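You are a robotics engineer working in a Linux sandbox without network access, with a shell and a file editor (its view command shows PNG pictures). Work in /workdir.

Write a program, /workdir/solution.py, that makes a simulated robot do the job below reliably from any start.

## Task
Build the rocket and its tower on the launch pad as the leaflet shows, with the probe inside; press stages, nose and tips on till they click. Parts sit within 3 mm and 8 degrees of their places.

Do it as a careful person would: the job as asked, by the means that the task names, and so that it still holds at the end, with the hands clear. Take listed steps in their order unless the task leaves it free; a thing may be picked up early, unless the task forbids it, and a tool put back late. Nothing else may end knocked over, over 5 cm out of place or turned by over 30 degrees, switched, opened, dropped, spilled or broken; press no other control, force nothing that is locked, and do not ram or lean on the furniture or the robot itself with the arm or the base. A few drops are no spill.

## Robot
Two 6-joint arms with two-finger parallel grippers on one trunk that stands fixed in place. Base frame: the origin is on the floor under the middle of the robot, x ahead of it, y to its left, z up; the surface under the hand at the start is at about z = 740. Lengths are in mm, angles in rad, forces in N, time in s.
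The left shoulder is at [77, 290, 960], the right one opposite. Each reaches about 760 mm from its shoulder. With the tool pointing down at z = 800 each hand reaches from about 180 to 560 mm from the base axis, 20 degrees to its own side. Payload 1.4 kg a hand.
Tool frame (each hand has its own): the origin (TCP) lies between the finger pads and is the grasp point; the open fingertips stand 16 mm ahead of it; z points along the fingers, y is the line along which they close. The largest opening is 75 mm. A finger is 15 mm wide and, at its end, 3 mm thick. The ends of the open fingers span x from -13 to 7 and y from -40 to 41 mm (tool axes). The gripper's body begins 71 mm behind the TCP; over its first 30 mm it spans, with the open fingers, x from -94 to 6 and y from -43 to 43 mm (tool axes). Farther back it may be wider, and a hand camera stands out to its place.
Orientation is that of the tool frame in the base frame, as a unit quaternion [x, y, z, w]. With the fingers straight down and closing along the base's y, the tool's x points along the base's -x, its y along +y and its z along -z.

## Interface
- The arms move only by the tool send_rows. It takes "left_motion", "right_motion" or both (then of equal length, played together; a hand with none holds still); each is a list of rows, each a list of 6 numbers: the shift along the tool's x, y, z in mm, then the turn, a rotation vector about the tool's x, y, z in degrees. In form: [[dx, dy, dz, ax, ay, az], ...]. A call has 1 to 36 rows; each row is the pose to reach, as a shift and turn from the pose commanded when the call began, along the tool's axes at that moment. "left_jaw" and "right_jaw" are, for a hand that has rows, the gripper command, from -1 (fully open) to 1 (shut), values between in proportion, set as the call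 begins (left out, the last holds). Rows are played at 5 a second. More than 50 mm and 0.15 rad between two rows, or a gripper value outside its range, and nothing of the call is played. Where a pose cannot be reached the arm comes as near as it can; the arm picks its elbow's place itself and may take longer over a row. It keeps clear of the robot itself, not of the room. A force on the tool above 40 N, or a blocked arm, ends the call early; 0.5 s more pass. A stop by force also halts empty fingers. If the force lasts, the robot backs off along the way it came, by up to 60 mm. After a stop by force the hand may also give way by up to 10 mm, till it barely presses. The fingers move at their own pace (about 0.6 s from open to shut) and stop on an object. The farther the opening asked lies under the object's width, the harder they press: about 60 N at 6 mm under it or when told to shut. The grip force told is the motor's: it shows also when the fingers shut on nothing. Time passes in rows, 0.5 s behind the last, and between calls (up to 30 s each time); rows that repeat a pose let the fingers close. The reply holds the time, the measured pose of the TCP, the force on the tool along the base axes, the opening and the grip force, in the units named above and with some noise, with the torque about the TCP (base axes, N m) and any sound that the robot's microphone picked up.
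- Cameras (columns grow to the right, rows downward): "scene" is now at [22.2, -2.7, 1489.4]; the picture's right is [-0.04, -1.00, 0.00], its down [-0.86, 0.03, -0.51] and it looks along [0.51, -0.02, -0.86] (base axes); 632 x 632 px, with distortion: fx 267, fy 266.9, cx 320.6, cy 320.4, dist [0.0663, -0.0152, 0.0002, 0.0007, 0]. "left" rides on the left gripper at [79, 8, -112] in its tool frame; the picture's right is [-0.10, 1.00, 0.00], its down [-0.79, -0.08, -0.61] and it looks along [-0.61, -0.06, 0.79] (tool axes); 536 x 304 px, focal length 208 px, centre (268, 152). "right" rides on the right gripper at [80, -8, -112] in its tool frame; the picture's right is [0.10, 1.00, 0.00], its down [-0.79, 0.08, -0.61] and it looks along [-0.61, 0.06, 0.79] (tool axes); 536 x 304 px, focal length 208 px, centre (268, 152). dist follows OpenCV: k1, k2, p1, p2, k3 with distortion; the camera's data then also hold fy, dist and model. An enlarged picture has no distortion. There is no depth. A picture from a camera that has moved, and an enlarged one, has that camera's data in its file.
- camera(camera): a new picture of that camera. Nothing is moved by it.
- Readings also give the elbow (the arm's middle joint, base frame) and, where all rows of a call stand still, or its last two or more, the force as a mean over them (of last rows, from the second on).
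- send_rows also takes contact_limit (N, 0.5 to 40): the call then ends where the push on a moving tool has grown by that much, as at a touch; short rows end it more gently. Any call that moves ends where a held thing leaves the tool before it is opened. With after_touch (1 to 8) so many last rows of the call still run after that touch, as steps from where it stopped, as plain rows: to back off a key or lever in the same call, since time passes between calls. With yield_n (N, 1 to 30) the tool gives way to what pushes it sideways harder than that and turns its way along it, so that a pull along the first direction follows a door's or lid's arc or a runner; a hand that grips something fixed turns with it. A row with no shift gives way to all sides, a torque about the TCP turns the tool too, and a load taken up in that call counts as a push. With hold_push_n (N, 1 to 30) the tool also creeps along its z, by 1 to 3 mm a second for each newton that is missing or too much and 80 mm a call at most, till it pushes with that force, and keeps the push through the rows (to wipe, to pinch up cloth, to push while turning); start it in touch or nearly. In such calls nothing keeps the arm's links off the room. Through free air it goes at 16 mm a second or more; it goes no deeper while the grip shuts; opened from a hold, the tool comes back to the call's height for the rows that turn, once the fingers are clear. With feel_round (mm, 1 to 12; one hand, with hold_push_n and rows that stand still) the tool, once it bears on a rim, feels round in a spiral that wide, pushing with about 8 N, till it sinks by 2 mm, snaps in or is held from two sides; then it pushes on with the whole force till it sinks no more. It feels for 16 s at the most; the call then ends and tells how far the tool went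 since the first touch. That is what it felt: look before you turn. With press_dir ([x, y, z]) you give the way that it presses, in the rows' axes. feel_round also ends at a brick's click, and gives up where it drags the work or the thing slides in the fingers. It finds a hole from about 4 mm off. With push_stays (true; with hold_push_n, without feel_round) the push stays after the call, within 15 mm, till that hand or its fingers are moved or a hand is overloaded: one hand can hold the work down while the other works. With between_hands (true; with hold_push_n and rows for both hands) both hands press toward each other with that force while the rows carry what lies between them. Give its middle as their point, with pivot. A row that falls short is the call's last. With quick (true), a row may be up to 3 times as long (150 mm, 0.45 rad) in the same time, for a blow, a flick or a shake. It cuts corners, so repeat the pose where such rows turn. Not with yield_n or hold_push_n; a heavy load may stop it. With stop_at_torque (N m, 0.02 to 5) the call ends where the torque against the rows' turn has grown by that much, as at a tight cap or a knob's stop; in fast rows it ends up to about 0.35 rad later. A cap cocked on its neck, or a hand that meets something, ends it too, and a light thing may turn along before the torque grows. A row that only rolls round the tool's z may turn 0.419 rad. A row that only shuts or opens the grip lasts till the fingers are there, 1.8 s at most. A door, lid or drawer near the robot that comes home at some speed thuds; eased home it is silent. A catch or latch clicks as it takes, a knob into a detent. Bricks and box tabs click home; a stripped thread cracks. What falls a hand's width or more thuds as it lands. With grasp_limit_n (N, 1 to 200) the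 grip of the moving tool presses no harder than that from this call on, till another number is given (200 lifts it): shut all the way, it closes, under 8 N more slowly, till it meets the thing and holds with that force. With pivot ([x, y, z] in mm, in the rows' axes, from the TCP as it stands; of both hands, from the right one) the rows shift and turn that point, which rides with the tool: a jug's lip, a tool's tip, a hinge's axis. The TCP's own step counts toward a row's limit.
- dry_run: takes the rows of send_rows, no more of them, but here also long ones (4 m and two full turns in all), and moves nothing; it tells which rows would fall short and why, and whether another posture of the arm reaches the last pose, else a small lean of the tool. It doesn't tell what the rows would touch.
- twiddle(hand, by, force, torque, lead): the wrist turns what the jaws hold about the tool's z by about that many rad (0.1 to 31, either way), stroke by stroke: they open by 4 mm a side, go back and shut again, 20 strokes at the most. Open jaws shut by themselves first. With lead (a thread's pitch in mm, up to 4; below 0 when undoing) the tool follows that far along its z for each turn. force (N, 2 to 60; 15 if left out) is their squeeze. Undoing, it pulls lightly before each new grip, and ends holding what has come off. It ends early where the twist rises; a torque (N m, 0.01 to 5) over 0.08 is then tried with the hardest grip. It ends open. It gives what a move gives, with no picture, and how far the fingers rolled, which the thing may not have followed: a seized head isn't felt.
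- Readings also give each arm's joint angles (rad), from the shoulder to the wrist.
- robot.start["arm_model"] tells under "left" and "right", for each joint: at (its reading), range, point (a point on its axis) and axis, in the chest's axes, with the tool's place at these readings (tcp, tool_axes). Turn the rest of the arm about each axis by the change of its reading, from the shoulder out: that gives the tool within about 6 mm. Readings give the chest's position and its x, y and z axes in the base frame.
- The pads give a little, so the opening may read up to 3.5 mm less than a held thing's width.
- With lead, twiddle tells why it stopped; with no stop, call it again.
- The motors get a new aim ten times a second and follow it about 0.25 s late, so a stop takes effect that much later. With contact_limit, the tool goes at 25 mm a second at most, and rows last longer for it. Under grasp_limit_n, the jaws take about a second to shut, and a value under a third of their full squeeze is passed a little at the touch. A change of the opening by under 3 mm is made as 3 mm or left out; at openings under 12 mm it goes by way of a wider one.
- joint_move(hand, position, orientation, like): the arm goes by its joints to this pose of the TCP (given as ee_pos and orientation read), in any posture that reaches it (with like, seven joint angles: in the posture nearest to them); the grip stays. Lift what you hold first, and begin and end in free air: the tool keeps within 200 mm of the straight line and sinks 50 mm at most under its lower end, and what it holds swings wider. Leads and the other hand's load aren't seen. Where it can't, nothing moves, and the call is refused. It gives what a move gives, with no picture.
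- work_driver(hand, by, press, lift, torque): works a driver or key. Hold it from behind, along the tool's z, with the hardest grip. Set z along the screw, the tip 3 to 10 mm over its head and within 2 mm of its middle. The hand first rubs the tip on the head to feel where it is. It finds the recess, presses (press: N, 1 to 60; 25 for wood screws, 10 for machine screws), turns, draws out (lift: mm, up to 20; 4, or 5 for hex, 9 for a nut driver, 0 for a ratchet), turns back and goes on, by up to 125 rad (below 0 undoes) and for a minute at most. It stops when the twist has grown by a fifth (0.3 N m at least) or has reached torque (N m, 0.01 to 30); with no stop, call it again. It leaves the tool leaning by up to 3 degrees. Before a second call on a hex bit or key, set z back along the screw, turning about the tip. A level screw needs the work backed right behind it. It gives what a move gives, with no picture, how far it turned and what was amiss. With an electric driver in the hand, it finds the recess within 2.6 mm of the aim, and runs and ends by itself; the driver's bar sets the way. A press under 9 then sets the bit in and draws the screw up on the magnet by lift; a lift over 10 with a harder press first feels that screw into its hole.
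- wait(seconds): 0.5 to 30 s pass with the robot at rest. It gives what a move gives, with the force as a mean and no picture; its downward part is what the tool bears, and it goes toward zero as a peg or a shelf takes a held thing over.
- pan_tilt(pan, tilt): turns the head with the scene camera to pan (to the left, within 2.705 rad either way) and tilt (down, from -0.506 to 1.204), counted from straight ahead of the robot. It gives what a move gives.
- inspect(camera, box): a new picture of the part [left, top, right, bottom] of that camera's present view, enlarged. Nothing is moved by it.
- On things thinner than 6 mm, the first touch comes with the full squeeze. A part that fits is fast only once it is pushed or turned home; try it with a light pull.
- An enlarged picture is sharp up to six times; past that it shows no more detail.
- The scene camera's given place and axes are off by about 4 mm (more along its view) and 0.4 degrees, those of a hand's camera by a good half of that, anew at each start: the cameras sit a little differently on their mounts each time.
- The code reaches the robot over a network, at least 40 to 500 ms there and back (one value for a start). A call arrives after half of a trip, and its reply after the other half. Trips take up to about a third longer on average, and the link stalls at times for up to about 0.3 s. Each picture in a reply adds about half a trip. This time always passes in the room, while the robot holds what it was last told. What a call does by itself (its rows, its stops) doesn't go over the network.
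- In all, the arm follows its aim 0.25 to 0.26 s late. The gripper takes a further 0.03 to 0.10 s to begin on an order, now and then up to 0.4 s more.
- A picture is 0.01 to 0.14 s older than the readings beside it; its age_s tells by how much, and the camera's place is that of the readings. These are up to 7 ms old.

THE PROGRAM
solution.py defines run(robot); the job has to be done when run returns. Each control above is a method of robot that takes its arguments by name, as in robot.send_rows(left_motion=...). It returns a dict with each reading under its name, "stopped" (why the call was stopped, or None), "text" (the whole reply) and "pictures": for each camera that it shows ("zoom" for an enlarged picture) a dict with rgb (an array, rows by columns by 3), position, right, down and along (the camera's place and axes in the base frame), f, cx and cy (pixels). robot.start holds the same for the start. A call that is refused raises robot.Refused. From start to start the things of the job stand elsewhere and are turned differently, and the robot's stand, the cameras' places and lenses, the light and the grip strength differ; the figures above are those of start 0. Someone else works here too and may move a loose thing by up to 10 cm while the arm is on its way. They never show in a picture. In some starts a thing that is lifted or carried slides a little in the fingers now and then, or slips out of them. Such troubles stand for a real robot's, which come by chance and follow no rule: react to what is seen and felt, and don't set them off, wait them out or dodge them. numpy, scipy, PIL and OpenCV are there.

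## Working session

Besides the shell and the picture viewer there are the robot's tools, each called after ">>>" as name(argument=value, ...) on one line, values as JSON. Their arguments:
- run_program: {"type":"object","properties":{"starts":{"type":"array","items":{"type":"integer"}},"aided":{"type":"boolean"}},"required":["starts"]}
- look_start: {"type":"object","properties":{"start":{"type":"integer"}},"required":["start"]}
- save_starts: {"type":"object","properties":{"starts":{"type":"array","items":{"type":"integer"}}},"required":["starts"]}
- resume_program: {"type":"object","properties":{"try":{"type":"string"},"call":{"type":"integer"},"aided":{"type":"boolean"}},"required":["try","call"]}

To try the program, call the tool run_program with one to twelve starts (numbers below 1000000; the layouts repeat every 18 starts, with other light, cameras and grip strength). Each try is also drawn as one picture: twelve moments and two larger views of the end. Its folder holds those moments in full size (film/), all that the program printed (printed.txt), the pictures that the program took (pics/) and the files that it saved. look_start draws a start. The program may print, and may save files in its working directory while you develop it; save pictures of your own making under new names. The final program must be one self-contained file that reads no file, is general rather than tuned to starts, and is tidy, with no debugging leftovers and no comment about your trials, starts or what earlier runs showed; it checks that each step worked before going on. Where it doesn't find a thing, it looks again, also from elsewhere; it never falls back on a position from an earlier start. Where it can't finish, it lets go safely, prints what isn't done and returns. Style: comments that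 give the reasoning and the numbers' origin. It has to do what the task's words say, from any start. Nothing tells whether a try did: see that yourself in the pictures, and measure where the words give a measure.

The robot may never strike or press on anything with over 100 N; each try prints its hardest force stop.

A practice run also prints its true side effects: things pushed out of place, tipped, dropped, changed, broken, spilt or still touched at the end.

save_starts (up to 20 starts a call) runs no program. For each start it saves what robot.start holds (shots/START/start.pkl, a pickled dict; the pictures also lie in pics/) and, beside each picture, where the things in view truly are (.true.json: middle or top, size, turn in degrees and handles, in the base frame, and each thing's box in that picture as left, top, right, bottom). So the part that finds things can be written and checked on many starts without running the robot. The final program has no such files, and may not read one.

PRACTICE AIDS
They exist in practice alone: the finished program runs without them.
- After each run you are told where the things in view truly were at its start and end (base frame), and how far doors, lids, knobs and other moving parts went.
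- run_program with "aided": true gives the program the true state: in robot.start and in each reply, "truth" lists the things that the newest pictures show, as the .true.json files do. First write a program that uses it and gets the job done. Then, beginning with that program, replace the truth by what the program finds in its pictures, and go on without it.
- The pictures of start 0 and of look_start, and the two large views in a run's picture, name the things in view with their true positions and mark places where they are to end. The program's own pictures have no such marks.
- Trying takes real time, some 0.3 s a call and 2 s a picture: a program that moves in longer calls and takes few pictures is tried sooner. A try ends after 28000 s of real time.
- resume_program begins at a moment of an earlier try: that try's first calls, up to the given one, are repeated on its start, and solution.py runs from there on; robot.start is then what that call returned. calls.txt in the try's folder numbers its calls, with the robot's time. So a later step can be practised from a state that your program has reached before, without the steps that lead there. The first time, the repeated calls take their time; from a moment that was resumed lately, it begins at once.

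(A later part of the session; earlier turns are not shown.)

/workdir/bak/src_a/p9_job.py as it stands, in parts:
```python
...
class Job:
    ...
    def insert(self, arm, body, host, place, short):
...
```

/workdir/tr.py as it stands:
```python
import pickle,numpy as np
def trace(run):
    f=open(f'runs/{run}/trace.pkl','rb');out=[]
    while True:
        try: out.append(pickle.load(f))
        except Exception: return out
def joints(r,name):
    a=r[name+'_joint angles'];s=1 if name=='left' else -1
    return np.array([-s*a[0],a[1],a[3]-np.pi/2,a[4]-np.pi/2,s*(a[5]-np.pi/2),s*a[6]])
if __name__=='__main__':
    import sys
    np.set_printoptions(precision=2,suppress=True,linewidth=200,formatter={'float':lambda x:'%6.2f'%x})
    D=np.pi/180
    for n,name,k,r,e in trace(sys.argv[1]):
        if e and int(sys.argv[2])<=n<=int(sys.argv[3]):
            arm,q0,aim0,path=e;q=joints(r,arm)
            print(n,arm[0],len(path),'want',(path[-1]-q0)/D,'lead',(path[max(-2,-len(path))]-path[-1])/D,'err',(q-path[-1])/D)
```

View /workdir/tmp/m.png

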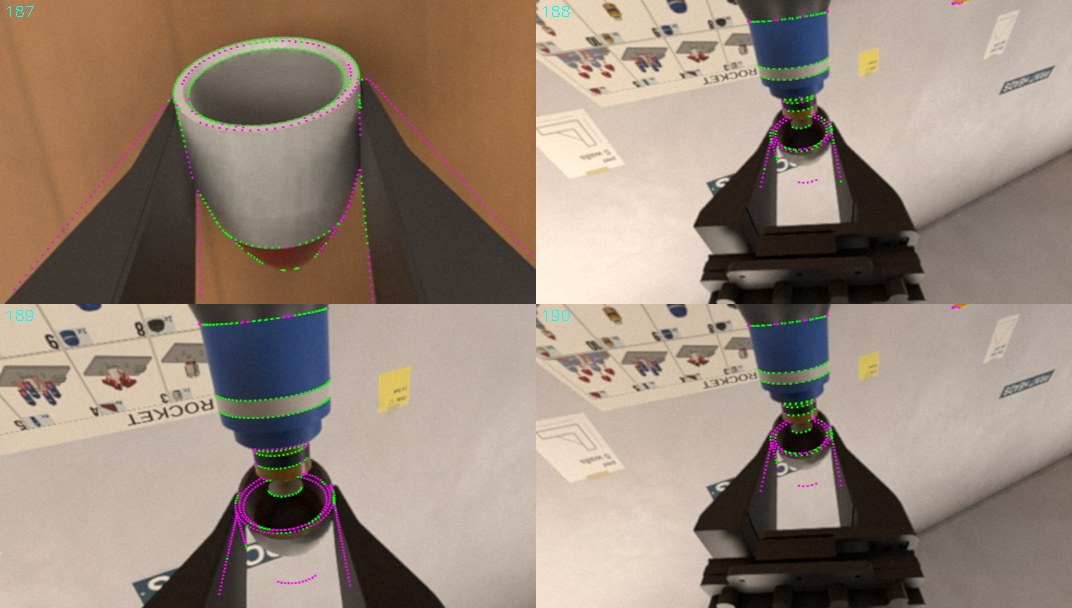

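```bash
cd /workdir && cat > tmp/t80.py <<'E'
import sys,os;sys.path.insert(0,'/workdir')
from tr import *
from scipy.spatial.transform import Rotation as Ro
np.set_printoptions(precision=0,suppress=True,linewidth=220)
for run in sorted(os.listdir('runs')):
    if run[:3] not in sys.argv[1:] or not os.path.exists(f'runs/{run}/trace.pkl'): continue
    prev={}
    for n,name,k,r,e in trace(run):
        if name!='send_rows' or not r.get('truth'): continue
        for arm in ('left','right'):
            w,f=r[arm+'_gripper_width'],r[arm+'_finger_force'];p=np.array(r[arm+'_ee_pos']);R=Ro.from_quat(r[arm+'_orientation']).as_matrix()
            if f>25 and w>1.5:
                t=min(r['truth'],key=lambda t:np.linalg.norm(t['centre']-p-9*R[:,2]))
                loc=R.T@(t['centre']-p)
                if np.linalg.norm(loc)>50: continue
                if arm in prev and prev[arm][0]==t['name'] and e and e[0]==arm:
                    d=loc-prev[arm][1]
                    if np.linalg.norm(d)>(7 if len(e[3])>12 else 4.5) and np.abs(np.array(r[arm+'_contact_force'])).max()<7 and not prev[arm][4]:
                        print(run,n,t['name'],'rows',len(e[3]),'local',prev[arm][1],'->',loc,'tilt',prev[arm][2],t['tilt'],'w',prev[arm][3],w,'down in tool',-R[2]*10,'z',round(p[2]))
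                prev[arm]=(t['name'],loc,t['tilt'],w,np.abs(np.array(r[arm+'_contact_force'])).max()>7)
            else: prev.pop(arm,None)
E
python3 tmp/t80.py 036 038 040 044 | cut -c1-170
```

```text
036_start54 97 rocket tail rows 5 local [ 4.  1. 13.] -> [14. -0. 36.] tilt 0 1 w 47.0 46.8 down in tool [ 5. -0.  9.] z 813
036_start54 100 rocket tail rows 30 local [14. -0. 36.] -> [24.  5. 39.] tilt 1 3 w 46.8 46.8 down in tool [ 5. -1.  9.] z 853
036_start54 258 rocket fin rows 21 local [ 8.  7. 19.] -> [12. -1. 17.] tilt 1 1 w 2.9 2.9 down in tool [ 4. -0.  9.] z 809
036_start54 651 lower tank rows 28 local [ 6. -1. 19.] -> [13.  0. 17.] tilt 0 1 w 47.0 47.0 down in tool [ 6. -0.  8.] z 886
036_start54 870 tower arm rows 36 local [-15.   4.  40.] -> [-15.  -4.  35.] tilt 0 11 w 21.0 21.0 down in tool [ 6. -2.  7.] z 1130
036_start55 41 rocket tail rows 22 local [12.  5. 19.] -> [16. 18. 21.] tilt 1 1 w 47.0 47.0 down in tool [6. 0. 8.] z 845
036_start55 133 rocket fin rows 31 local [  6. -22.  18.] -> [ 9.  2. 17.] tilt 1 1 w 3.0 3.0 down in tool [ 3. -1. 10.] z 869
036_start55 357 side booster rows 25 local [27. 17. 31.] -> [13. 19. 39.] tilt 1 0 w 23.0 22.7 down in tool [6. 1. 8.] z 869
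036_start55 560 tapered collar rows 27 local [ 4.  5. 15.] -> [19.  8. 11.] tilt 0 0 w 46.4 46.4 down in tool [ 6. -1.  8.] z 922
036_start55 587 upper tank rows 21 local [-14.  -4.  13.] -> [16.  9. 11.] tilt 0 1 w 39.2 38.9 down in tool [ 5. -0.  8.] z 945
036_start55 619 space probe rows 34 local [-2.  2. 14.] -> [17. 14. 20.] tilt 0 1 w 20.8 20.8 down in tool [6. 0. 8.] z 979
036_start55 652 nose cone rows 25 local [17.  4. 20.] -> [26. 18. 27.] tilt 104 106 w 39.2 39.2 down in tool [ 8. -0.  6.] z 827
036_start55 682 space probe rows 5 local [9. 7. 8.] -> [2. 6. 8.] tilt 0 0 w 39.2 39.2 down in tool [10. -1. -0.] z 927
036_start55 683 space probe rows 6 local [2. 6. 8.] -> [-4.  6.  6.] tilt 0 0 w 39.2 39.2 down in tool [10. -1. -0.] z 922
036_start55 708 launch tower rows 24 local [25.  8. 36.] -> [30.  1. 30.] tilt 0 1 w 23.2 23.2 down in tool [ 5. -1.  8.] z 905
036_start57 109 rocket fin rows 33 local [15. -6. 10.] -> [18.  1.  9.] tilt 0 2 w 3.1 3.1 down in tool [4. 0. 9.] z 866
036_start57 563 tapered collar rows 17 local [ 9. -7. 10.] -> [ 4. -1.  7.] tilt 0 1 w 46.5 46.5 down in tool [4. 0. 9.] z 913
036_start57 636 space probe rows 16 local [11. -4. 18.] -> [ 5. -0. 16.] tilt 0 1 w 20.5 20.5 down in tool [ 5. -0.  9.] z 970
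036_start57 676 space probe rows 5 local [13.  4. 10.] -> [1. 3. 9.] tilt 0 0 w 39.0 39.0 down in tool [10.  0.  1.] z 928
036_start57 728 tower arm rows 33 local [-22.  -2.  28.] -> [-16.  -6.  31.] tilt 0 0 w 21.1 21.1 down in tool [ 4. -0.  9.] z 798
036_start58 39 rocket tail rows 15 local [ 20. -13.  17.] -> [13. -5. 17.] tilt 0 1 w 47.1 46.9 down in tool [4. 0. 9.] z 841
036_start58 150 rocket fin rows 31 local [  8. -11.  14.] -> [ 9.  1. 20.] tilt 0 0 w 3.0 3.0 down in tool [-3. -1. 10.] z 872
036_start58 184 side booster rows 26 local [ 1. -4. 34.] -> [ 0. 17. 38.] tilt 1 1 w 22.6 22.6 down in tool [4. 1. 9.] z 844
036_start58 201 rocket fin rows 21 local [  0. -10.  16.] -> [-0.  2. 17.] tilt 0 1 w 3.0 3.0 down in tool [-0.  1. 10.] z 807
036_start58 222 rocket fin rows 28 local [-7. -1. 21.] -> [ -7. -13.  27.] tilt 0 0 w 3.0 3.0 down in tool [ 5. -1.  9.] z 874
036_start58 259 side booster rows 23 local [21. 10. 33.] -> [18. -8. 32.] tilt 1 1 w 22.6 22.6 down in tool [4. 0. 9.] z 865
036_start58 285 side booster rows 20 local [15. -4. 33.] -> [ 4. -8. 35.] tilt 0 0 w 22.9 22.9 down in tool [ 4. -1.  9.] z 863
036_start58 311 side booster rows 25 local [ 2. 15. 39.] -> [-2. -8. 37.] tilt 0 0 w 22.6 22.6 down in tool [ 4. -1.  9.] z 864
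036_start58 507 lower tank rows 21 local [ 16. -15.  20.] -> [11.  1. 16.] tilt 0 0 w 47.1 47.1 down in tool [4. 1. 9.] z 890
036_start58 576 upper tank rows 19 local [ 16. -19.  12.] -> [ 9. -1. 10.] tilt 1 0 w 38.9 38.9 down in tool [4. 1. 9.] z 942
036_start58 664 nose cone rows 36 local [-19.   1.  14.] -> [-14.  -2.   8.] tilt 104 2 w 39.0 39.0 down in tool [10.  1.  0.] z 981
036_start58 676 space probe rows 5 local [10. -1.  9.] -> [ 0. -1.  8.] tilt 0 0 w 39.0 39.0 down in tool [10.  1.  0.] z 927
036_start58 729 tower arm rows 36 local [ 7. -2. 20.] -> [19. -2. 19.] tilt 0 1 w 13.0 13.0 down in tool [ 3.  0. 10.] z 984
036_start59 506 lower tank rows 21 local [-5. -2. -1.] -> [-3. -9.  6.] tilt 1 0 w 47.2 47.2 down in tool [ 7. -0.  7.] z 867
036_start59 650 nose cone rows 36 local [-16.  -2.   8.] -> [-16.   3.  -1.] tilt 114 32 w 38.9 38.9 down in tool [9. 5. 1.] z 1128
036_start59 662 space probe rows 5 local [ 9. -2.  0.] -> [ 3. -2. -0.] tilt 0 0 w 38.9 38.9 down in tool [10. -0.  0.] z 929
036_start59 663 space probe rows 6 local [ 3. -2. -0.] -> [-3. -2.  1.] tilt 0 0 w 38.9 38.9 down in tool [10. -0.  0.] z 923
036_start59 766 tower arm rows 36 local [-7. -5. 27.] -> [ 14. -22.  36.] tilt 9 3 w 21.2 21.2 down in tool [9. 0. 4.] z 958
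036_start60 54 rocket tail rows 31 local [ 2. -4. 18.] -> [18.  5. 18.] tilt 0 1 w 47.0 47.0 down in tool [ 4. -1.  9.] z 842
036_start60 120 rocket fin rows 34 local [15.  6. 12.] -> [-4. -1. 17.] tilt 0 1 w 3.0 3.0 down in tool [-0.  1. 10.] z 868
036_start60 161 rocket fin rows 32 local [21.  7. 10.] -> [ 31. -12.   2.] tilt 1 1 w 3.0 3.0 down in tool [ 5. -1.  9.] z 870
036_start60 194 rocket fin rows 22 local [ 7.  4. 15.] -> [ 2. -4. 15.] tilt 0 0 w 3.0 3.0 down in tool [ 3.  0. 10.] z 804
036_start60 212 rocket fin rows 26 local [-9. -4. 19.] -> [ 2. 13. 27.] tilt 0 0 w 3.0 3.0 down in tool [ 6. -0.  8.] z 876
036_start60 251 side booster rows 34 local [35.  0. 26.] -> [15.  8. 36.] tilt 0 1 w 23.0 23.0 down in tool [ 6. -0.  8.] z 872
036_start60 321 side booster rows 27 local [ 9. -2. 21.] -> [12.  7. 24.] tilt 0 0 w 23.0 23.0 down in tool [6. 0. 8.] z 854
036_start60 545 lower tank rows 23 local [17. -6. 15.] -> [ 17. -12.  10.] tilt 0 0 w 46.8 46.8 down in tool [ 6. -1.  8.] z 890
036_start60 578 tapered collar rows 36 local [-3. -4. 11.] -> [15.  5. 12.] tilt 0 1 w 46.8 46.8 down in tool [ 4. -1.  9.] z 922
036_start60 607 upper tank rows 17 local [ 8. -0.  9.] -> [14.  6. 12.] tilt 0 0 w 39.0 39.0 down in tool [ 4. -1.  9.] z 944
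036_start60 638 space probe rows 18 local [14. -1. 19.] -> [20.  5. 19.] tilt 0 0 w 20.5 20.5 down in tool [ 6. -1.  8.] z 982
036_start60 669 nose cone rows 23 local [-8.  2. 24.] -> [-1.  3. 28.] tilt 114 116 w 38.8 38.8 down in tool [ 8. -0.  6.] z 801
036_start60 688 nose cone rows 36 local [-18.  -0.   9.] -> [-21.  -4.  -1.] tilt 104 2 w 39.0 39.0 down in tool [10.  1.  0.] z 1027
036_start60 698 space probe rows 5 local [ 4. -4.  0.] -> [-3. -4.  1.] tilt 0 0 w 39.0 39.0 down in tool [10.  1.  0.] z 923
036_start60 699 space probe rows 7 local [-3. -4.  1.] -> [-8. -4.  0.] tilt 0 0 w 39.0 39.0 down in tool [10.  1.  0.] z 918
036_start60 728 launch tower rows 33 local [21. -9. 18.] -> [20.  5. 27.] tilt 0 1 w 23.2 23.2 down in tool [ 8. -1.  6.] z 895
036_start60 781 tower arm rows 27 local [29. 11. 20.] -> [ 16. -12.  15.] tilt 0 1 w 13.0 13.0 down in tool [ 5. -1.  9.] z 954
036_start65 38 rocket tail rows 16 local [ 28. -10.  14.] -> [ 15. -12.  21.] tilt 0 2 w 47.3 47.3 down in tool [ 6. -0.  8.] z 844
036_start65 109 rocket fin rows 5 local [16. 18. 18.] -> [ 16. -17.  15.] tilt 0 0 w 3.1 3.1 down in tool [ 6. -1.  8.] z 816
036_start65 111 rocket fin rows 21 local [ 16. -17.  15.] -> [19. -9. 16.] tilt 0 1 w 3.1 3.1 down in tool [ 7. -1.  7.] z 870
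036_start65 161 rocket fin rows 30 local [ 17. -21.  16.] -> [26.  6.  7.] tilt 1 1 w 3.1 3.1 down in tool [7. 1. 7.] z 878
036_start65 205 rocket fin rows 36 local [ 12. -12.  11.] -> [ 2. -5. 17.] tilt 0 4 w 3.1 3.1 down in tool [-2. -1. 10.] z 875
036_start65 206 rocket fin rows 2 local [ 2. -5. 17.] -> [  0. -10.  22.] tilt 4 1 w 3.1 3.1 down in tool [-2. -1. 10.] z 866
036_start65 250 rocket fin rows 36 local [  8. -12.  20.] -> [20.  7. 11.] tilt 0 1 w 3.1 3.1 down in tool [4. 1. 9.] z 808
036_start65 274 rocket fin rows 25 local [-21.  -9.  11.] -> [-8. -9.  8.] tilt 1 1 w 3.1 3.1 down in tool [ 6. -1.  8.] z 853
036_start65 329 side booster rows 22 local [24.  0. 34.] -> [29. -9. 31.] tilt 1 0 w 22.9 22.9 down in tool [ 7. -0.  7.] z 870
036_start65 357 side booster rows 26 local [24.  9. 35.] -> [ 16. -13.  35.] tilt 0 0 w 22.9 22.9 down in tool [ 6. -1.  8.] z 861
036_start65 384 side booster rows 32 local [11. -3. 30.] -> [ 13. -14.  34.] tilt 0 1 w 23.1 23.1 down in tool [ 6. -1.  8.] z 861
036_start65 426 side booster rows 30 local [ 6. -8.  6.] -> [14. -7.  7.] tilt 1 0 w 23.1 23.1 down in tool [ 8. -0.  5.] z 841
036_start65 501 side booster rows 5 local [26. -7. 36.] -> [31. -9. 36.] tilt 4 7 w 22.9 22.9 down in tool [ 6. -0.  8.] z 857
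036_start65 506 side booster rows 4 local [31. -9. 35.] -> [27. -9. 32.] tilt 8 8 w 22.9 22.9 down in tool [ 5. -0.  8.] z 850
036_start65 507 side booster rows 3 local [27. -9. 32.] -> [34. -9. 32.] tilt 8 11 w 22.9 22.9 down in tool [ 6. -0.  8.] z 855
036_start65 509 side booster rows 4 local [ 35. -10.  32.] -> [28. -9. 28.] tilt 11 11 w 22.9 22.9 down in tool [ 6. -0.  8.] z 848
036_start65 511 side booster rows 3 local [ 30. -10.  28.] -> [ 38. -10.  30.] tilt 11 11 w 22.9 22.9 down in tool [ 6. -0.  8.] z 856
036_start65 512 side booster rows 4 local [ 38. -10.  30.] -> [ 30. -10.  26.] tilt 11 12 w 22.9 22.9 down in tool [ 6. -0.  8.] z 848
036_start65 514 side booster rows 3 local [32. -9. 25.] -> [28. -9. 21.] tilt 11 11 w 22.9 22.9 down in tool [ 6. -0.  8.] z 842
036_start65 518 side booster rows 5 local [28. -9. 21.] -> [ 24. -10.  17.] tilt 11 11 w 22.9 22.9 down in tool [ 5. -0.  8.] z 837
036_start66 625 nose cone rows 36 local [-15.  -0.   7.] -> [-19.   1.   1.] tilt 114 23 w 38.9 38.9 down in tool [ 9. -4.  1.] z 1144
036_start66 636 space probe rows 5 local [5. 3. 1.] -> [-2.  2.  0.] tilt 0 0 w 38.9 38.9 down in tool [10. -0.  0.] z 924
036_start66 637 space probe rows 7 local [-2.  2.  0.] -> [-6.  3.  1.] tilt 0 0 w 38.9 38.9 down in tool [10. -0.  0.] z 920
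038_start61 38 rocket tail rows 18 local [21. -9. 14.] -> [ 10. -12.  18.] tilt 1 1 w 46.9 46.9 down in tool [ 4. -0.  9.] z 840
038_start61 106 rocket fin rows 18 local [-18.   2.  20.] -> [-15.  -6.  16.] tilt 0 1 w 3.1 3.1 down in tool [ 4. -0.  9.] z 860
038_start61 145 rocket fin rows 31 local [ 13. -18.  12.] -> [ 4.  0. 20.] tilt 0 1 w 3.1 3.1 down in tool [-2. -0. 10.] z 873
038_start61 184 rocket fin rows 36 local [-16.   4.  20.] -> [-2. -7. 13.] tilt 0 3 w 3.1 3.1 down in tool [ 6. -1.  8.] z 895
038_start61 218 side booster rows 26 local [12. -6. 34.] -> [19. -9. 31.] tilt 1 1 w 22.8 22.8 down in tool [ 4. -0.  9.] z 864
038_start61 244 side booster rows 22 local [16. -4. 33.] -> [ 4. -8. 34.] tilt 1 1 w 22.8 22.8 down in tool [ 4. -1.  9.] z 861
038_start61 307 side booster rows 36 local [-0. -8. 28.] -> [21. -9. 22.] tilt 0 1 w 23.1 23.1 down in tool [ 6. -1.  8.] z 912
038_start61 484 lower tank rows 27 local [ 15. -16.  19.] -> [17.  1. 15.] tilt 1 0 w 46.2 46.2 down in tool [6. 1. 8.] z 890
038_start61 520 tapered collar rows 24 local [-0.  1.  3.] -> [-3. -8.  5.] tilt 0 0 w 46.9 46.9 down in tool [ 5. -0.  9.] z 907
038_start61 556 upper tank rows 36 local [ 2. -2.  4.] -> [-2. -6.  2.] tilt 1 8 w 38.8 38.8 down in tool [4. 0. 9.] z 968
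038_start61 651 nose cone rows 29 local [-7.  4. 17.] -> [-18.   1.  11.] tilt 104 105 w 39.5 39.5 down in tool [-2.  0. 10.] z 803
038_start61 670 nose cone rows 36 local [-15.  -2.   6.] -> [-6. -5. 22.] tilt 104 3 w 39.2 39.2 down in tool [10.  0.  1.] z 1033
038_start61 741 tower arm rows 32 local [ 7.  6. 22.] -> [22. -0. 16.] tilt 0 0 w 12.9 12.9 down in tool [4. 0. 9.] z 958
038_start62 41 rocket tail rows 24 local [ 1. -0. 13.] -> [18.  7. 18.] tilt 0 1 w 47.1 47.1 down in tool [ 5. -0.  9.] z 839
038_start62 186 rocket fin rows 36 local [ -4. -11.  17.] -> [-4.  4. 18.] tilt 0 5 w 3.1 3.1 down in tool [ 2. -0. 10.] z 1013
038_start62 187 rocket fin rows 19 local [-4.  4. 18.] -> [-10.  12.  20.] tilt 5 2 w 3.1 3.1 down in tool [ 2.  0. 10.] z 870
038_start62 294 side booster rows 19 local [26. 12. 31.] -> [19.  9. 29.] tilt 0 0 w 22.9 22.9 down in tool [5. 0. 8.] z 865
038_start62 497 lower tank rows 21 local [ 5. -0. 13.] -> [15.  1. 16.] tilt 0 0 w 47.1 47.1 down in tool [ 5. -0.  9.] z 887
038_start62 532 tapered collar rows 23 local [-9. -3. 12.] -> [10.  7. 11.] tilt 0 1 w 47.1 47.1 down in tool [ 5. -0.  9.] z 916
038_start62 562 upper tank rows 22 local [ 1.  2. 10.] -> [ 7.  8. 12.] tilt 0 0 w 38.8 38.8 down in tool [5. 0. 8.] z 942
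038_start62 598 space probe rows 21 local [14. -4. 18.] -> [ 4.  1. 14.] tilt 0 1 w 21.1 21.1 down in tool [ 6. -0.  8.] z 967
038_start62 633 nose cone rows 33 local [23.  3.  5.] -> [40.  7. 10.] tilt 114 114 w 38.8 38.8 down in tool [ 6. -0.  8.] z 818
038_start62 672 space probe rows 5 local [9. 1. 6.] -> [3. 1. 6.] tilt 0 0 w 39.1 39.1 down in tool [10. -0.  1.] z 930
038_start62 673 space probe rows 6 local [3. 1. 6.] -> [-2.  1.  4.] tilt 0 0 w 39.1 39.1 down in tool [10. -0.  1.] z 924
038_start62 695 launch tower rows 36 local [15.  9. 36.] -> [23.  1. 33.] tilt 1 3 w 23.2 23.2 down in tool [ 5. -0.  9.] z 974
038_start63 205 rocket fin rows 23 local [ 0.  2. 22.] -> [-3. -3. 16.] tilt 1 1 w 3.1 3.1 down in tool [6. 0. 8.] z 862
038_start63 663 nose cone rows 36 local [-14.   1.  11.] -> [-15.   2.   3.] tilt 104 2 w 38.9 38.9 down in tool [10. -0.  0.] z 1032
038_start63 672 space probe rows 5 local [12.  4.  4.] -> [1. 3. 4.] tilt 0 0 w 38.9 38.9 down in tool [10.  0. -0.] z 927
038_start64 654 space probe rows 4 local [8. 1. 5.] -> [2. 1. 4.] tilt 0 0 w 39.2 39.2 down in tool [10. -1.  1.] z 929
038_start64 655 space probe rows 6 local [2. 1. 4.] -> [-3.  2.  5.] tilt 0 0 w 39.2 39.2 down in tool [10. -0.  1.] z 923
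038_start68 340 rocket tail rows 5 local [ 3. -1. 12.] -> [11.  1. 18.] tilt 1 0 w 47.2 46.9 down in tool [ 5. -0.  9.] z 796
038_start68 453 rocket fin rows 33 local [  3. -12.  17.] -> [ 7.  4. 12.] tilt 0 2 w 3.0 3.0 down in tool [ 2.  0. 10.] z 803
038_start68 935 rocket tail rows 33 local [ 3.  2. 10.] -> [ 11. -11.  18.] tilt 0 1 w 47.1 47.1 down in tool [5. 0. 9.] z 839
038_start68 1012 rocket tail rows 22 local [12. -9. 17.] -> [ 6. -2. 13.] tilt 2 19 w 47.1 47.1 down in tool [4. 0. 9.] z 861
038_start69 36 rocket tail rows 21 local [  9. -17.  22.] -> [11. -4. 19.] tilt 1 2 w 47.0 47.0 down in tool [ 5. -1.  9.] z 834
038_start69 109 rocket fin rows 36 local [ 12. -11.  13.] -> [22.  2.  7.] tilt 1 1 w 2.9 2.9 down in tool [7. 0. 7.] z 927
038_start69 176 rocket fin rows 3 local [  5. -11.  19.] -> [  2. -16.  25.] tilt 2 2 w 2.9 2.9 down in tool [-2. -1. 10.] z 868
038_start69 185 rocket fin rows 5 local [  1. -18.  26.] -> [  5. -11.  18.] tilt 2 2 w 2.9 2.9 down in tool [-2. -0. 10.] z 848
038_start69 201 rocket fin rows 36 local [ 4. -9. 13.] -> [12.  2. 14.] tilt 4 20 w 2.9 2.9 down in tool [ 3.  1. 10.] z 1056
038_start69 202 rocket fin rows 28 local [12.  2. 14.] -> [ 4. -2. 11.] tilt 20 0 w 2.9 2.9 down in tool [-1.  1. 10.] z 805
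038_start69 292 rocket fin rows 25 local [  7. -13.  21.] -> [-2. -7. 22.] tilt 0 0 w 2.9 2.9 down in tool [ 5. -1.  8.] z 872
< truncated lines 120-264 >
....] -> [18.  6. 35.] tilt 0 1 w 23.1 23.1 down in tool [ 5. -0.  8.] z 905
040_start89 774 tower arm rows 25 local [ 8.  6. 34.] -> [-4. -7. 33.] tilt 0 3 w 21.1 21.1 down in tool [ 7. -1.  7.] z 958
044_start84 633 nose cone rows 36 local [-18.   0.   6.] -> [-20.   2.  -1.] tilt 114 18 w 39.1 39.1 down in tool [ 9. -3.  1.] z 1154
044_start84 637 space probe rows 4 local [19.  3.  1.] -> [ 2.  4. -0.] tilt 0 0 w 39.1 39.1 down in tool [10. -0.  0.] z 928
044_start84 645 space probe rows 4 local [ 3.  3. -1.] -> [-4.  3. -1.] tilt 0 0 w 39.1 39.1 down in tool [10. -0.  0.] z 922
044_start85 108 rocket fin rows 33 local [ 7.  4. 11.] -> [ 2.  2. 19.] tilt 1 1 w 3.0 3.0 down in tool [-2.  0. 10.] z 872
044_start85 153 rocket fin rows 34 local [11.  2. 10.] -> [19. -4.  7.] tilt 1 3 w 4.2 4.2 down in tool [ 7. -0.  7.] z 858
044_start85 228 rocket fin rows 36 local [ 4.  8. 10.] -> [-8. -3. 17.] tilt 0 2 w 3.0 3.0 down in tool [ 4. -1.  9.] z 955
044_start85 248 rocket fin rows 25 local [ 1. 10. 21.] -> [-7.  4. 22.] tilt 1 0 w 3.0 3.0 down in tool [5. 0. 9.] z 871
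044_start85 351 side booster rows 23 local [ 9.  1. 13.] -> [17.  8. 14.] tilt 0 0 w 23.0 22.8 down in tool [7. 0. 7.] z 850
044_start85 569 lower tank rows 25 local [ 9. -4. 15.] -> [ 3.  6. 19.] tilt 0 0 w 46.4 46.4 down in tool [5. 1. 9.] z 885
044_start85 601 tapered collar rows 36 local [-0. -0.  6.] -> [ 4.  3. 10.] tilt 0 0 w 46.8 46.8 down in tool [5. 0. 8.] z 1094
044_start85 640 upper tank rows 19 local [ 2. -3. 10.] -> [ 4.  5. 12.] tilt 0 0 w 39.0 39.0 down in tool [5. 0. 8.] z 935
044_start85 671 space probe rows 30 local [-1. -2. 14.] -> [10.  5. 19.] tilt 0 1 w 20.8 20.8 down in tool [6. 0. 8.] z 975
044_start85 701 nose cone rows 32 local [23. -5.  7.] -> [28.  9.  5.] tilt 114 114 w 39.0 39.0 down in tool [8. 0. 6.] z 811
044_start85 721 nose cone rows 36 local [-20.  -2.   6.] -> [-21.  16.  13.] tilt 104 1 w 39.2 39.2 down in tool [10. -1. -0.] z 1053
044_start85 725 space probe rows 5 local [20. 11. 13.] -> [ 2. 14. 13.] tilt 0 0 w 39.2 39.2 down in tool [10. -1. -0.] z 926
044_start85 728 space probe rows 4 local [-0. 14. 14.] -> [ 5. 14. 14.] tilt 0 0 w 39.0 39.0 down in tool [10. -1. -0.] z 930
044_start85 733 space probe rows 7 local [ 1. 13. 15.] -> [-8. 12. 13.] tilt 0 1 w 39.0 39.0 down in tool [10. -1. -0.] z 917
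044_start85 785 tower arm rows 36 local [-13.   3.  17.] -> [-14.  -0.  28.] tilt 0 1 w 13.0 13.0 down in tool [ 6. -1.  8.] z 880
044_start85 807 tower arm rows 24 local [29.  9.  3.] -> [26. -2.  4.] tilt 0 1 w 13.0 13.0 down in tool [ 8. -0.  6.] z 949
044_start90 104 rocket tail rows 31 local [ 2.  1. 12.] -> [11.  3. 16.] tilt 0 1 w 47.1 47.1 down in tool [ 5. -0.  9.] z 836
044_start90 255 rocket fin rows 30 local [ 6.  7. 18.] -> [ 8. -2. 15.] tilt 1 0 w 3.0 3.0 down in tool [ 4. -0.  9.] z 805
044_start90 587 lower tank rows 34 local [ 7. -2. 15.] -> [11.  5. 18.] tilt 1 0 w 47.1 47.1 down in tool [6. 0. 8.] z 889
044_start90 727 space probe rows 7 local [10.  0. 19.] -> [ 5. -0. 20.] tilt 0 0 w 39.0 39.0 down in tool [10.  0. -1.] z 928
044_start90 739 space probe rows 3 local [-9.  1. 21.] -> [ 4. -0. 19.] tilt 2 2 w 39.0 39.0 down in tool [10.  1. -2.] z 927
044_start90 782 tower arm rows 36 local [-14.   2.  35.] -> [-14.  -5.  32.] tilt 1 14 w 21.3 21.3 down in tool [ 7. -3.  7.] z 1205
044_start91 41 rocket tail rows 18 local [12.  5. 19.] -> [16. 19. 21.] tilt 1 1 w 47.0 47.0 down in tool [6. 0. 8.] z 844
044_start91 135 rocket fin rows 32 local [  4. -22.  19.] -> [ 8.  1. 19.] tilt 1 1 w 3.0 3.0 down in tool [ 3. -1. 10.] z 872
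044_start91 168 rocket fin rows 26 local [14.  4. 12.] -> [16. -2.  9.] tilt 0 1 w 3.0 3.0 down in tool [ 0.  0. 10.] z 863
044_start91 561 tapered collar rows 29 local [ 2.  4. 15.] -> [18.  7. 10.] tilt 0 1 w 46.6 46.6 down in tool [ 6. -1.  8.] z 921
044_start91 589 upper tank rows 30 local [-13.  -4.  14.] -> [18.  9. 10.] tilt 0 1 w 39.0 39.0 down in tool [ 5. -0.  8.] z 947
044_start91 619 space probe rows 25 local [-2.  1. 16.] -> [18. 16. 21.] tilt 1 1 w 20.8 20.8 down in tool [6. 0. 8.] z 983
044_start91 647 nose cone rows 27 local [18.  2. 17.] -> [30. 21. 24.] tilt 103 105 w 39.0 39.0 down in tool [ 8. -0.  6.] z 830
044_start91 676 space probe rows 5 local [6. 6. 8.] -> [0. 6. 8.] tilt 0 0 w 39.0 39.0 down in tool [10. -1. -0.] z 926
044_start91 677 space probe rows 6 local [0. 6. 8.] -> [-6.  6.  7.] tilt 0 0 w 39.0 39.0 down in tool [10. -1. -0.] z 920
044_start91 700 launch tower rows 24 local [24.  8. 38.] -> [30.  1. 32.] tilt 0 1 w 23.2 23.0 down in tool [ 5. -1.  9.] z 907
044_start91 724 launch tower rows 36 local [29.  0. 33.] -> [18. 15. 42.] tilt 0 1 w 23.0 23.0 down in tool [5. 1. 8.] z 938
044_start92 40 rocket tail rows 22 local [ 3. -2. 14.] -> [ 9.  3. 15.] tilt 1 1 w 47.3 47.3 down in tool [ 6. -0.  8.] z 835
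044_start92 108 rocket fin rows 21 local [12. -7.  8.] -> [14.  1.  3.] tilt 1 0 w 3.1 3.1 down in tool [7. 0. 7.] z 800
044_start92 176 rocket fin rows 30 local [ 1.  7. 16.] -> [ 6. -2. 12.] tilt 1 2 w 3.1 3.1 down in tool [ 4. -0.  9.] z 801
044_start92 236 rocket fin rows 36 local [-1.  6. 14.] -> [ 4. -4. 11.] tilt 1 0 w 3.1 3.1 down in tool [ 3. -0. 10.] z 803
044_start92 290 side booster rows 27 local [14.  2. 25.] -> [19. -4. 26.] tilt 0 0 w 22.8 22.8 down in tool [6. 0. 8.] z 856
044_start92 602 tapered collar rows 27 local [-4. -1. 10.] -> [ 4.  3. 12.] tilt 1 1 w 46.9 46.9 down in tool [ 6. -0.  8.] z 914
044_start92 635 upper tank rows 23 local [ 7. -7.  9.] -> [ 0. -1.  8.] tilt 0 0 w 39.1 39.1 down in tool [6. 0. 8.] z 934
044_start92 690 nose cone rows 5 local [-15.  -3.  13.] -> [-19.  -3.  13.] tilt 104 104 w 39.1 39.1 down in tool [-3. -4.  9.] z 803
044_start92 692 nose cone rows 36 local [-19.  -3.  13.] -> [-10.  -2.  30.] tilt 104 33 w 39.1 38.8 down in tool [10. -0.  0.] z 1000
044_start93 552 tapered collar rows 17 local [ 8. -6. 11.] -> [ 2. -0. 10.] tilt 0 1 w 46.5 46.5 down in tool [4. 0. 9.] z 913
044_start93 656 space probe rows 6 local [6. 3. 8.] -> [0. 3. 7.] tilt 0 1 w 38.9 38.9 down in tool [10.  0.  0.] z 926
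044_start93 715 tower arm rows 36 local [-21.  -2.  28.] -> [-15.  -6.  31.] tilt 0 1 w 21.0 21.0 down in tool [ 4. -0.  9.] z 796
044_start94 38 rocket tail rows 15 local [ 18. -13.  15.] -> [12. -6. 14.] tilt 1 1 w 46.9 46.9 down in tool [4. 0. 9.] z 838
044_start94 66 rocket fin rows 22 local [  2. -16.  14.] -> [ 7. -6. 12.] tilt 1 0 w 3.0 3.0 down in tool [ 1. -0. 10.] z 865
044_start94 104 rocket fin rows 25 local [  6. -12.  12.] -> [22. -3. 13.] tilt 0 1 w 3.0 3.0 down in tool [-1.  0. 10.] z 866
044_start94 142 rocket fin rows 31 local [  6. -11.  11.] -> [ 5.  1. 16.] tilt 0 1 w 3.0 3.0 down in tool [-2. -1. 10.] z 869
044_start94 177 side booster rows 29 local [ 0. -4. 33.] -> [ 0. 16. 36.] tilt 0 1 w 22.8 22.8 down in tool [4. 1. 9.] z 840
044_start94 194 rocket fin rows 21 local [ 4. -9. 11.] -> [ 7.  1. 13.] tilt 0 1 w 3.0 3.0 down in tool [-1.  1. 10.] z 803
044_start94 213 rocket fin rows 28 local [-7. -1. 18.] -> [ -7. -12.  24.] tilt 0 0 w 3.0 3.0 down in tool [ 5. -0.  9.] z 872
044_start94 255 side booster rows 33 local [20.  9. 30.] -> [18. -7. 29.] tilt 0 0 w 23.1 23.1 down in tool [4. 0. 9.] z 863
044_start94 284 side booster rows 21 local [13. -3. 32.] -> [ 4. -7. 34.] tilt 0 0 w 23.1 23.1 down in tool [ 4. -1.  9.] z 862
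044_start94 311 side booster rows 25 local [ 2. 16. 33.] -> [-1. -8. 33.] tilt 0 0 w 22.4 22.4 down in tool [ 4. -1.  9.] z 861
044_start94 341 side booster rows 36 local [13. -2. 27.] -> [16. -8. 29.] tilt 0 2 w 23.1 22.8 down in tool [ 4. -0.  9.] z 940
044_start94 524 lower tank rows 25 local [ 17. -16.  16.] -> [14.  1. 13.] tilt 0 0 w 47.2 46.9 down in tool [4. 1. 9.] z 888
044_start94 554 tapered collar rows 30 local [ 19. -21.  14.] -> [12. -2. 10.] tilt 0 0 w 46.9 46.9 down in tool [7. 1. 8.] z 919
044_start94 585 upper tank rows 19 local [ 16. -16.   8.] -> [10. -1.  6.] tilt 0 0 w 38.9 38.9 down in tool [4. 0. 9.] z 939
044_start94 652 nose cone rows 36 local [-16.   2.  12.] -> [-13.  -2.   7.] tilt 104 4 w 39.3 39.3 down in tool [10.  1.  0.] z 1050
044_start94 661 space probe rows 4 local [12. -1.  6.] -> [ 5. -1.  5.] tilt 0 0 w 39.3 39.3 down in tool [10.  1.  0.] z 931
044_start94 662 space probe rows 7 local [ 5. -1.  5.] -> [ 0. -1.  6.] tilt 0 0 w 39.3 39.3 down in tool [10.  1.  0.] z 926
044_start94 719 tower arm rows 36 local [ 5. -3. 18.] -> [20. -2. 16.] tilt 0 0 w 12.9 12.9 down in tool [3. 0. 9.] z 982
044_start95 210 rocket fin rows 31 local [ 12. -12.   8.] -> [-6. -3. 11.] tilt 1 1 w 3.0 3.0 down in tool [3. 1. 9.] z 794
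044_start95 594 lower tank rows 23 local [-5. -1. -2.] -> [-2. -8.  5.] tilt 0 0 w 46.6 46.6 down in tool [ 7. -0.  7.] z 868
044_start95 745 nose cone rows 36 local [-20.  -3.   7.] -> [-17.   2.  -2.] tilt 114 31 w 39.0 39.0 down in tool [9. 5. 1.] z 1131
044_start95 760 space probe rows 5 local [ 9. -2. -0.] -> [ 2. -2.  0.] tilt 0 0 w 39.0 39.0 down in tool [10. -0. -0.] z 928
044_start95 762 space probe rows 4 local [ 1. -2.  0.] -> [-5. -2.  1.] tilt 0 1 w 39.0 39.0 down in tool [10. -0. -0.] z 921
044_start95 848 tower arm rows 36 local [-6. -6. 24.] -> [ -6. -13.  28.] tilt 10 5 w 21.4 21.3 down in tool [9. 0. 4.] z 967
044_start95 849 tower arm rows 5 local [ -6. -13.  28.] -> [ -0. -17.  28.] tilt 5 5 w 21.3 21.3 down in tool [ 9. -0.  4.] z 952
044_start95 855 tower arm rows 15 local [ -0. -17.  28.] -> [ -6. -11.  29.] tilt 5 1 w 21.3 21.3 down in tool [9. 1. 4.] z 932
044_start96 40 rocket tail rows 24 local [ 4. -6. 16.] -> [17.  5. 15.] tilt 0 1 w 47.0 47.0 down in tool [ 4. -1.  9.] z 837
044_start96 102 rocket fin rows 34 local [15.  6.  9.] -> [-4. -0. 15.] tilt 1 1 w 3.0 3.0 down in tool [ 0.  1. 10.] z 864
044_start96 148 rocket fin rows 33 local [20.  9.  9.] -> [ 30. -12.   1.] tilt 0 1 w 3.0 3.0 down in tool [ 5. -1.  9.] z 869
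044_start96 188 rocket fin rows 22 local [ 5.  4. 15.] -> [-1. -4. 14.] tilt 0 1 w 3.0 3.0 down in tool [ 3.  0. 10.] z 801
044_start96 207 rocket fin rows 26 local [-11.  -4.  16.] -> [-0. 13. 25.] tilt 0 0 w 3.0 3.0 down in tool [ 6. -0.  8.] z 873
044_start96 239 side booster rows 33 local [34. -0. 23.] -> [15.  8. 34.] tilt 0 0 w 22.9 22.9 down in tool [ 6. -0.  8.] z 864
044_start96 303 side booster rows 30 local [ 8. -2. 23.] -> [12.  8. 25.] tilt 0 0 w 22.9 22.9 down in tool [6. 0. 8.] z 855
044_start96 512 lower tank rows 20 local [12. -7. 16.] -> [ 14. -12.  10.] tilt 0 1 w 46.6 46.6 down in tool [ 6. -1.  8.] z 885
044_start96 546 tapered collar rows 36 local [-4. -4.  9.] -> [11.  4.  9.] tilt 0 9 w 47.0 47.0 down in tool [ 6. -1.  8.] z 1168
044_start96 619 space probe rows 18 local [14. -1. 18.] -> [19.  4. 17.] tilt 0 1 w 20.7 20.7 down in tool [ 5. -1.  8.] z 978
044_start96 671 nose cone rows 36 local [-18.   1.  16.] -> [-20.  -3.  -2.] tilt 114 3 w 38.9 38.9 down in tool [10.  1.  0.] z 1100
044_start96 682 space probe rows 5 local [ 6. -5.  1.] -> [-3. -5.  1.] tilt 0 0 w 38.9 38.9 down in tool [10.  1.  0.] z 923
044_start96 709 launch tower rows 33 local [20. -8. 15.] -> [21.  5. 24.] tilt 1 1 w 23.3 22.9 down in tool [ 8. -1.  6.] z 891
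044_start96 761 tower arm rows 26 local [27. 11. 18.] -> [ 15. -11.  14.] tilt 0 1 w 12.9 12.9 down in tool [ 5. -1.  9.] z 953
044_start97 53 rocket tail rows 16 local [22. -6. 12.] -> [ 10. -11.  16.] tilt 1 1 w 47.2 47.2 down in tool [ 4. -0.  9.] z 841
044_start97 130 rocket fin rows 18 local [-19.   2.  19.] -> [-15.  -6.  14.] tilt 0 1 w 2.9 2.9 down in tool [ 4. -0.  9.] z 859
044_start97 167 rocket fin rows 31 local [ 13. -16.  11.] -> [ 4.  0. 18.] tilt 1 1 w 2.9 2.9 down in tool [-2. -0. 10.] z 868
044_start97 215 rocket fin rows 36 local [-15.   3.  18.] -> [-0. -6. 10.] tilt 0 0 w 2.9 2.9 down in tool [ 6. -1.  8.] z 892
044_start97 318 side booster rows 25 local [11. -8. 32.] -> [19. -9. 29.] tilt 0 1 w 22.7 22.7 down in tool [ 4. -0.  9.] z 863
044_start97 347 side booster rows 22 local [12. -4. 31.] -> [ 1. -9. 32.] tilt 0 0 w 22.7 22.7 down in tool [ 4. -1.  9.] z 860
044_start97 375 side booster rows 20 local [ 1. -4. 32.] -> [-5. -9. 34.] tilt 1 0 w 22.7 22.7 down in tool [ 4. -1.  9.] z 860
044_start97 415 side booster rows 36 local [-0. -3. 16.] -> [ 16. -12.  11.] tilt 0 22 w 23.0 23.0 down in tool [ 4. -3.  9.] z 903
044_start97 416 side booster rows 15 local [ 16. -12.  11.] -> [18. -4.  8.] tilt 22 1 w 23.0 23.0 down in tool [ 7. -1.  7.] z 846
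044_start97 613 lower tank rows 27 local [ 13. -15.  17.] -> [15.  1. 14.] tilt 0 0 w 46.1 46.1 down in tool [5. 1. 8.] z 890
044_start97 646 tapered collar rows 22 local [-1.  1.  2.] -> [-1. -9.  2.] tilt 0 1 w 46.8 46.8 down in tool [ 4. -1.  9.] z 916
044_start97 679 upper tank rows 36 local [-0. -2.  4.] -> [-3. -9. -2.] tilt 0 17 w 38.9 38.9 down in tool [6. 0. 8.] z 1181
044_start97 745 nose cone rows 36 local [-6.  2. 12.] -> [-6. -1. 20.] tilt 104 23 w 39.2 39.2 down in tool [9. 4. 1.] z 1185
044_start97 813 tower arm rows 27 local [ 7.  5. 19.] -> [19.  0. 14.] tilt 0 0 w 13.0 13.0 down in tool [4. 0. 9.] z 953
044_start98 40 rocket tail rows 24 local [-1. -1. 17.] -> [15.  5. 19.] tilt 1 1 w 47.2 47.2 down in tool [ 5. -0.  9.] z 844
044_start98 178 rocket fin rows 34 local [-2. 13. 20.] -> [10. -2. 17.] tilt 0 0 w 3.0 3.0 down in tool [ 1. -0. 10.] z 808
044_start98 287 side booster rows 19 local [28. 12. 34.] -> [22.  9. 31.] tilt 0 0 w 23.0 23.0 down in tool [5. 0. 8.] z 867
044_start98 493 lower tank rows 25 local [ 7. -0. 15.] -> [18.  3. 16.] tilt 0 1 w 47.0 47.0 down in tool [ 5. -0.  9.] z 890
044_start98 522 tapered collar rows 29 local [-7. -3. 14.] -> [12.  4. 12.] tilt 1 1 w 46.7 46.7 down in tool [ 5. -0.  8.] z 918
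044_start98 559 upper tank rows 21 local [ 5.  2. 11.] -> [12.  7. 11.] tilt 0 1 w 38.7 38.7 down in tool [ 5. -0.  8.] z 949
044_start98 595 space probe rows 22 local [16. -2. 20.] -> [ 7.  1. 15.] tilt 0 1 w 20.6 20.6 down in tool [6. 0. 8.] z 970
044_start98 625 nose cone rows 31 local [23.  1. 10.] -> [41.  8. 14.] tilt 114 114 w 38.9 38.9 down in tool [6. 0. 8.] z 819
044_start98 656 space probe rows 4 local [10.  2.  9.] -> [3. 2. 8.] tilt 0 0 w 39.0 39.0 down in tool [10. -0.  1.] z 930
044_start98 657 space probe rows 6 local [3. 2. 8.] -> [-2.  2.  8.] tilt 0 0 w 39.0 39.0 down in tool [10. -0.  1.] z 925
044_start98 686 launch tower rows 36 local [16.  8. 37.] -> [22.  1. 33.] tilt 0 3 w 23.0 23.0 down in tool [ 5. -0.  9.] z 952
044_start99 242 rocket fin rows 27 local [-3.  1. 20.] -> [-5. -2. 13.] tilt 1 0 w 2.9 2.9 down in tool [6. 0. 8.] z 860
044_start99 702 space probe rows 5 local [ 9. -1. 11.] -> [ 1. -1. 11.] tilt 0 0 w 39.1 39.1 down in tool [10.  0.  1.] z 928
044_start99 703 space probe rows 7 local [ 1. -1. 11.] -> [-3. -2. 11.] tilt 0 0 w 39.1 39.1 down in tool [10.  0.  1.] z 924
```

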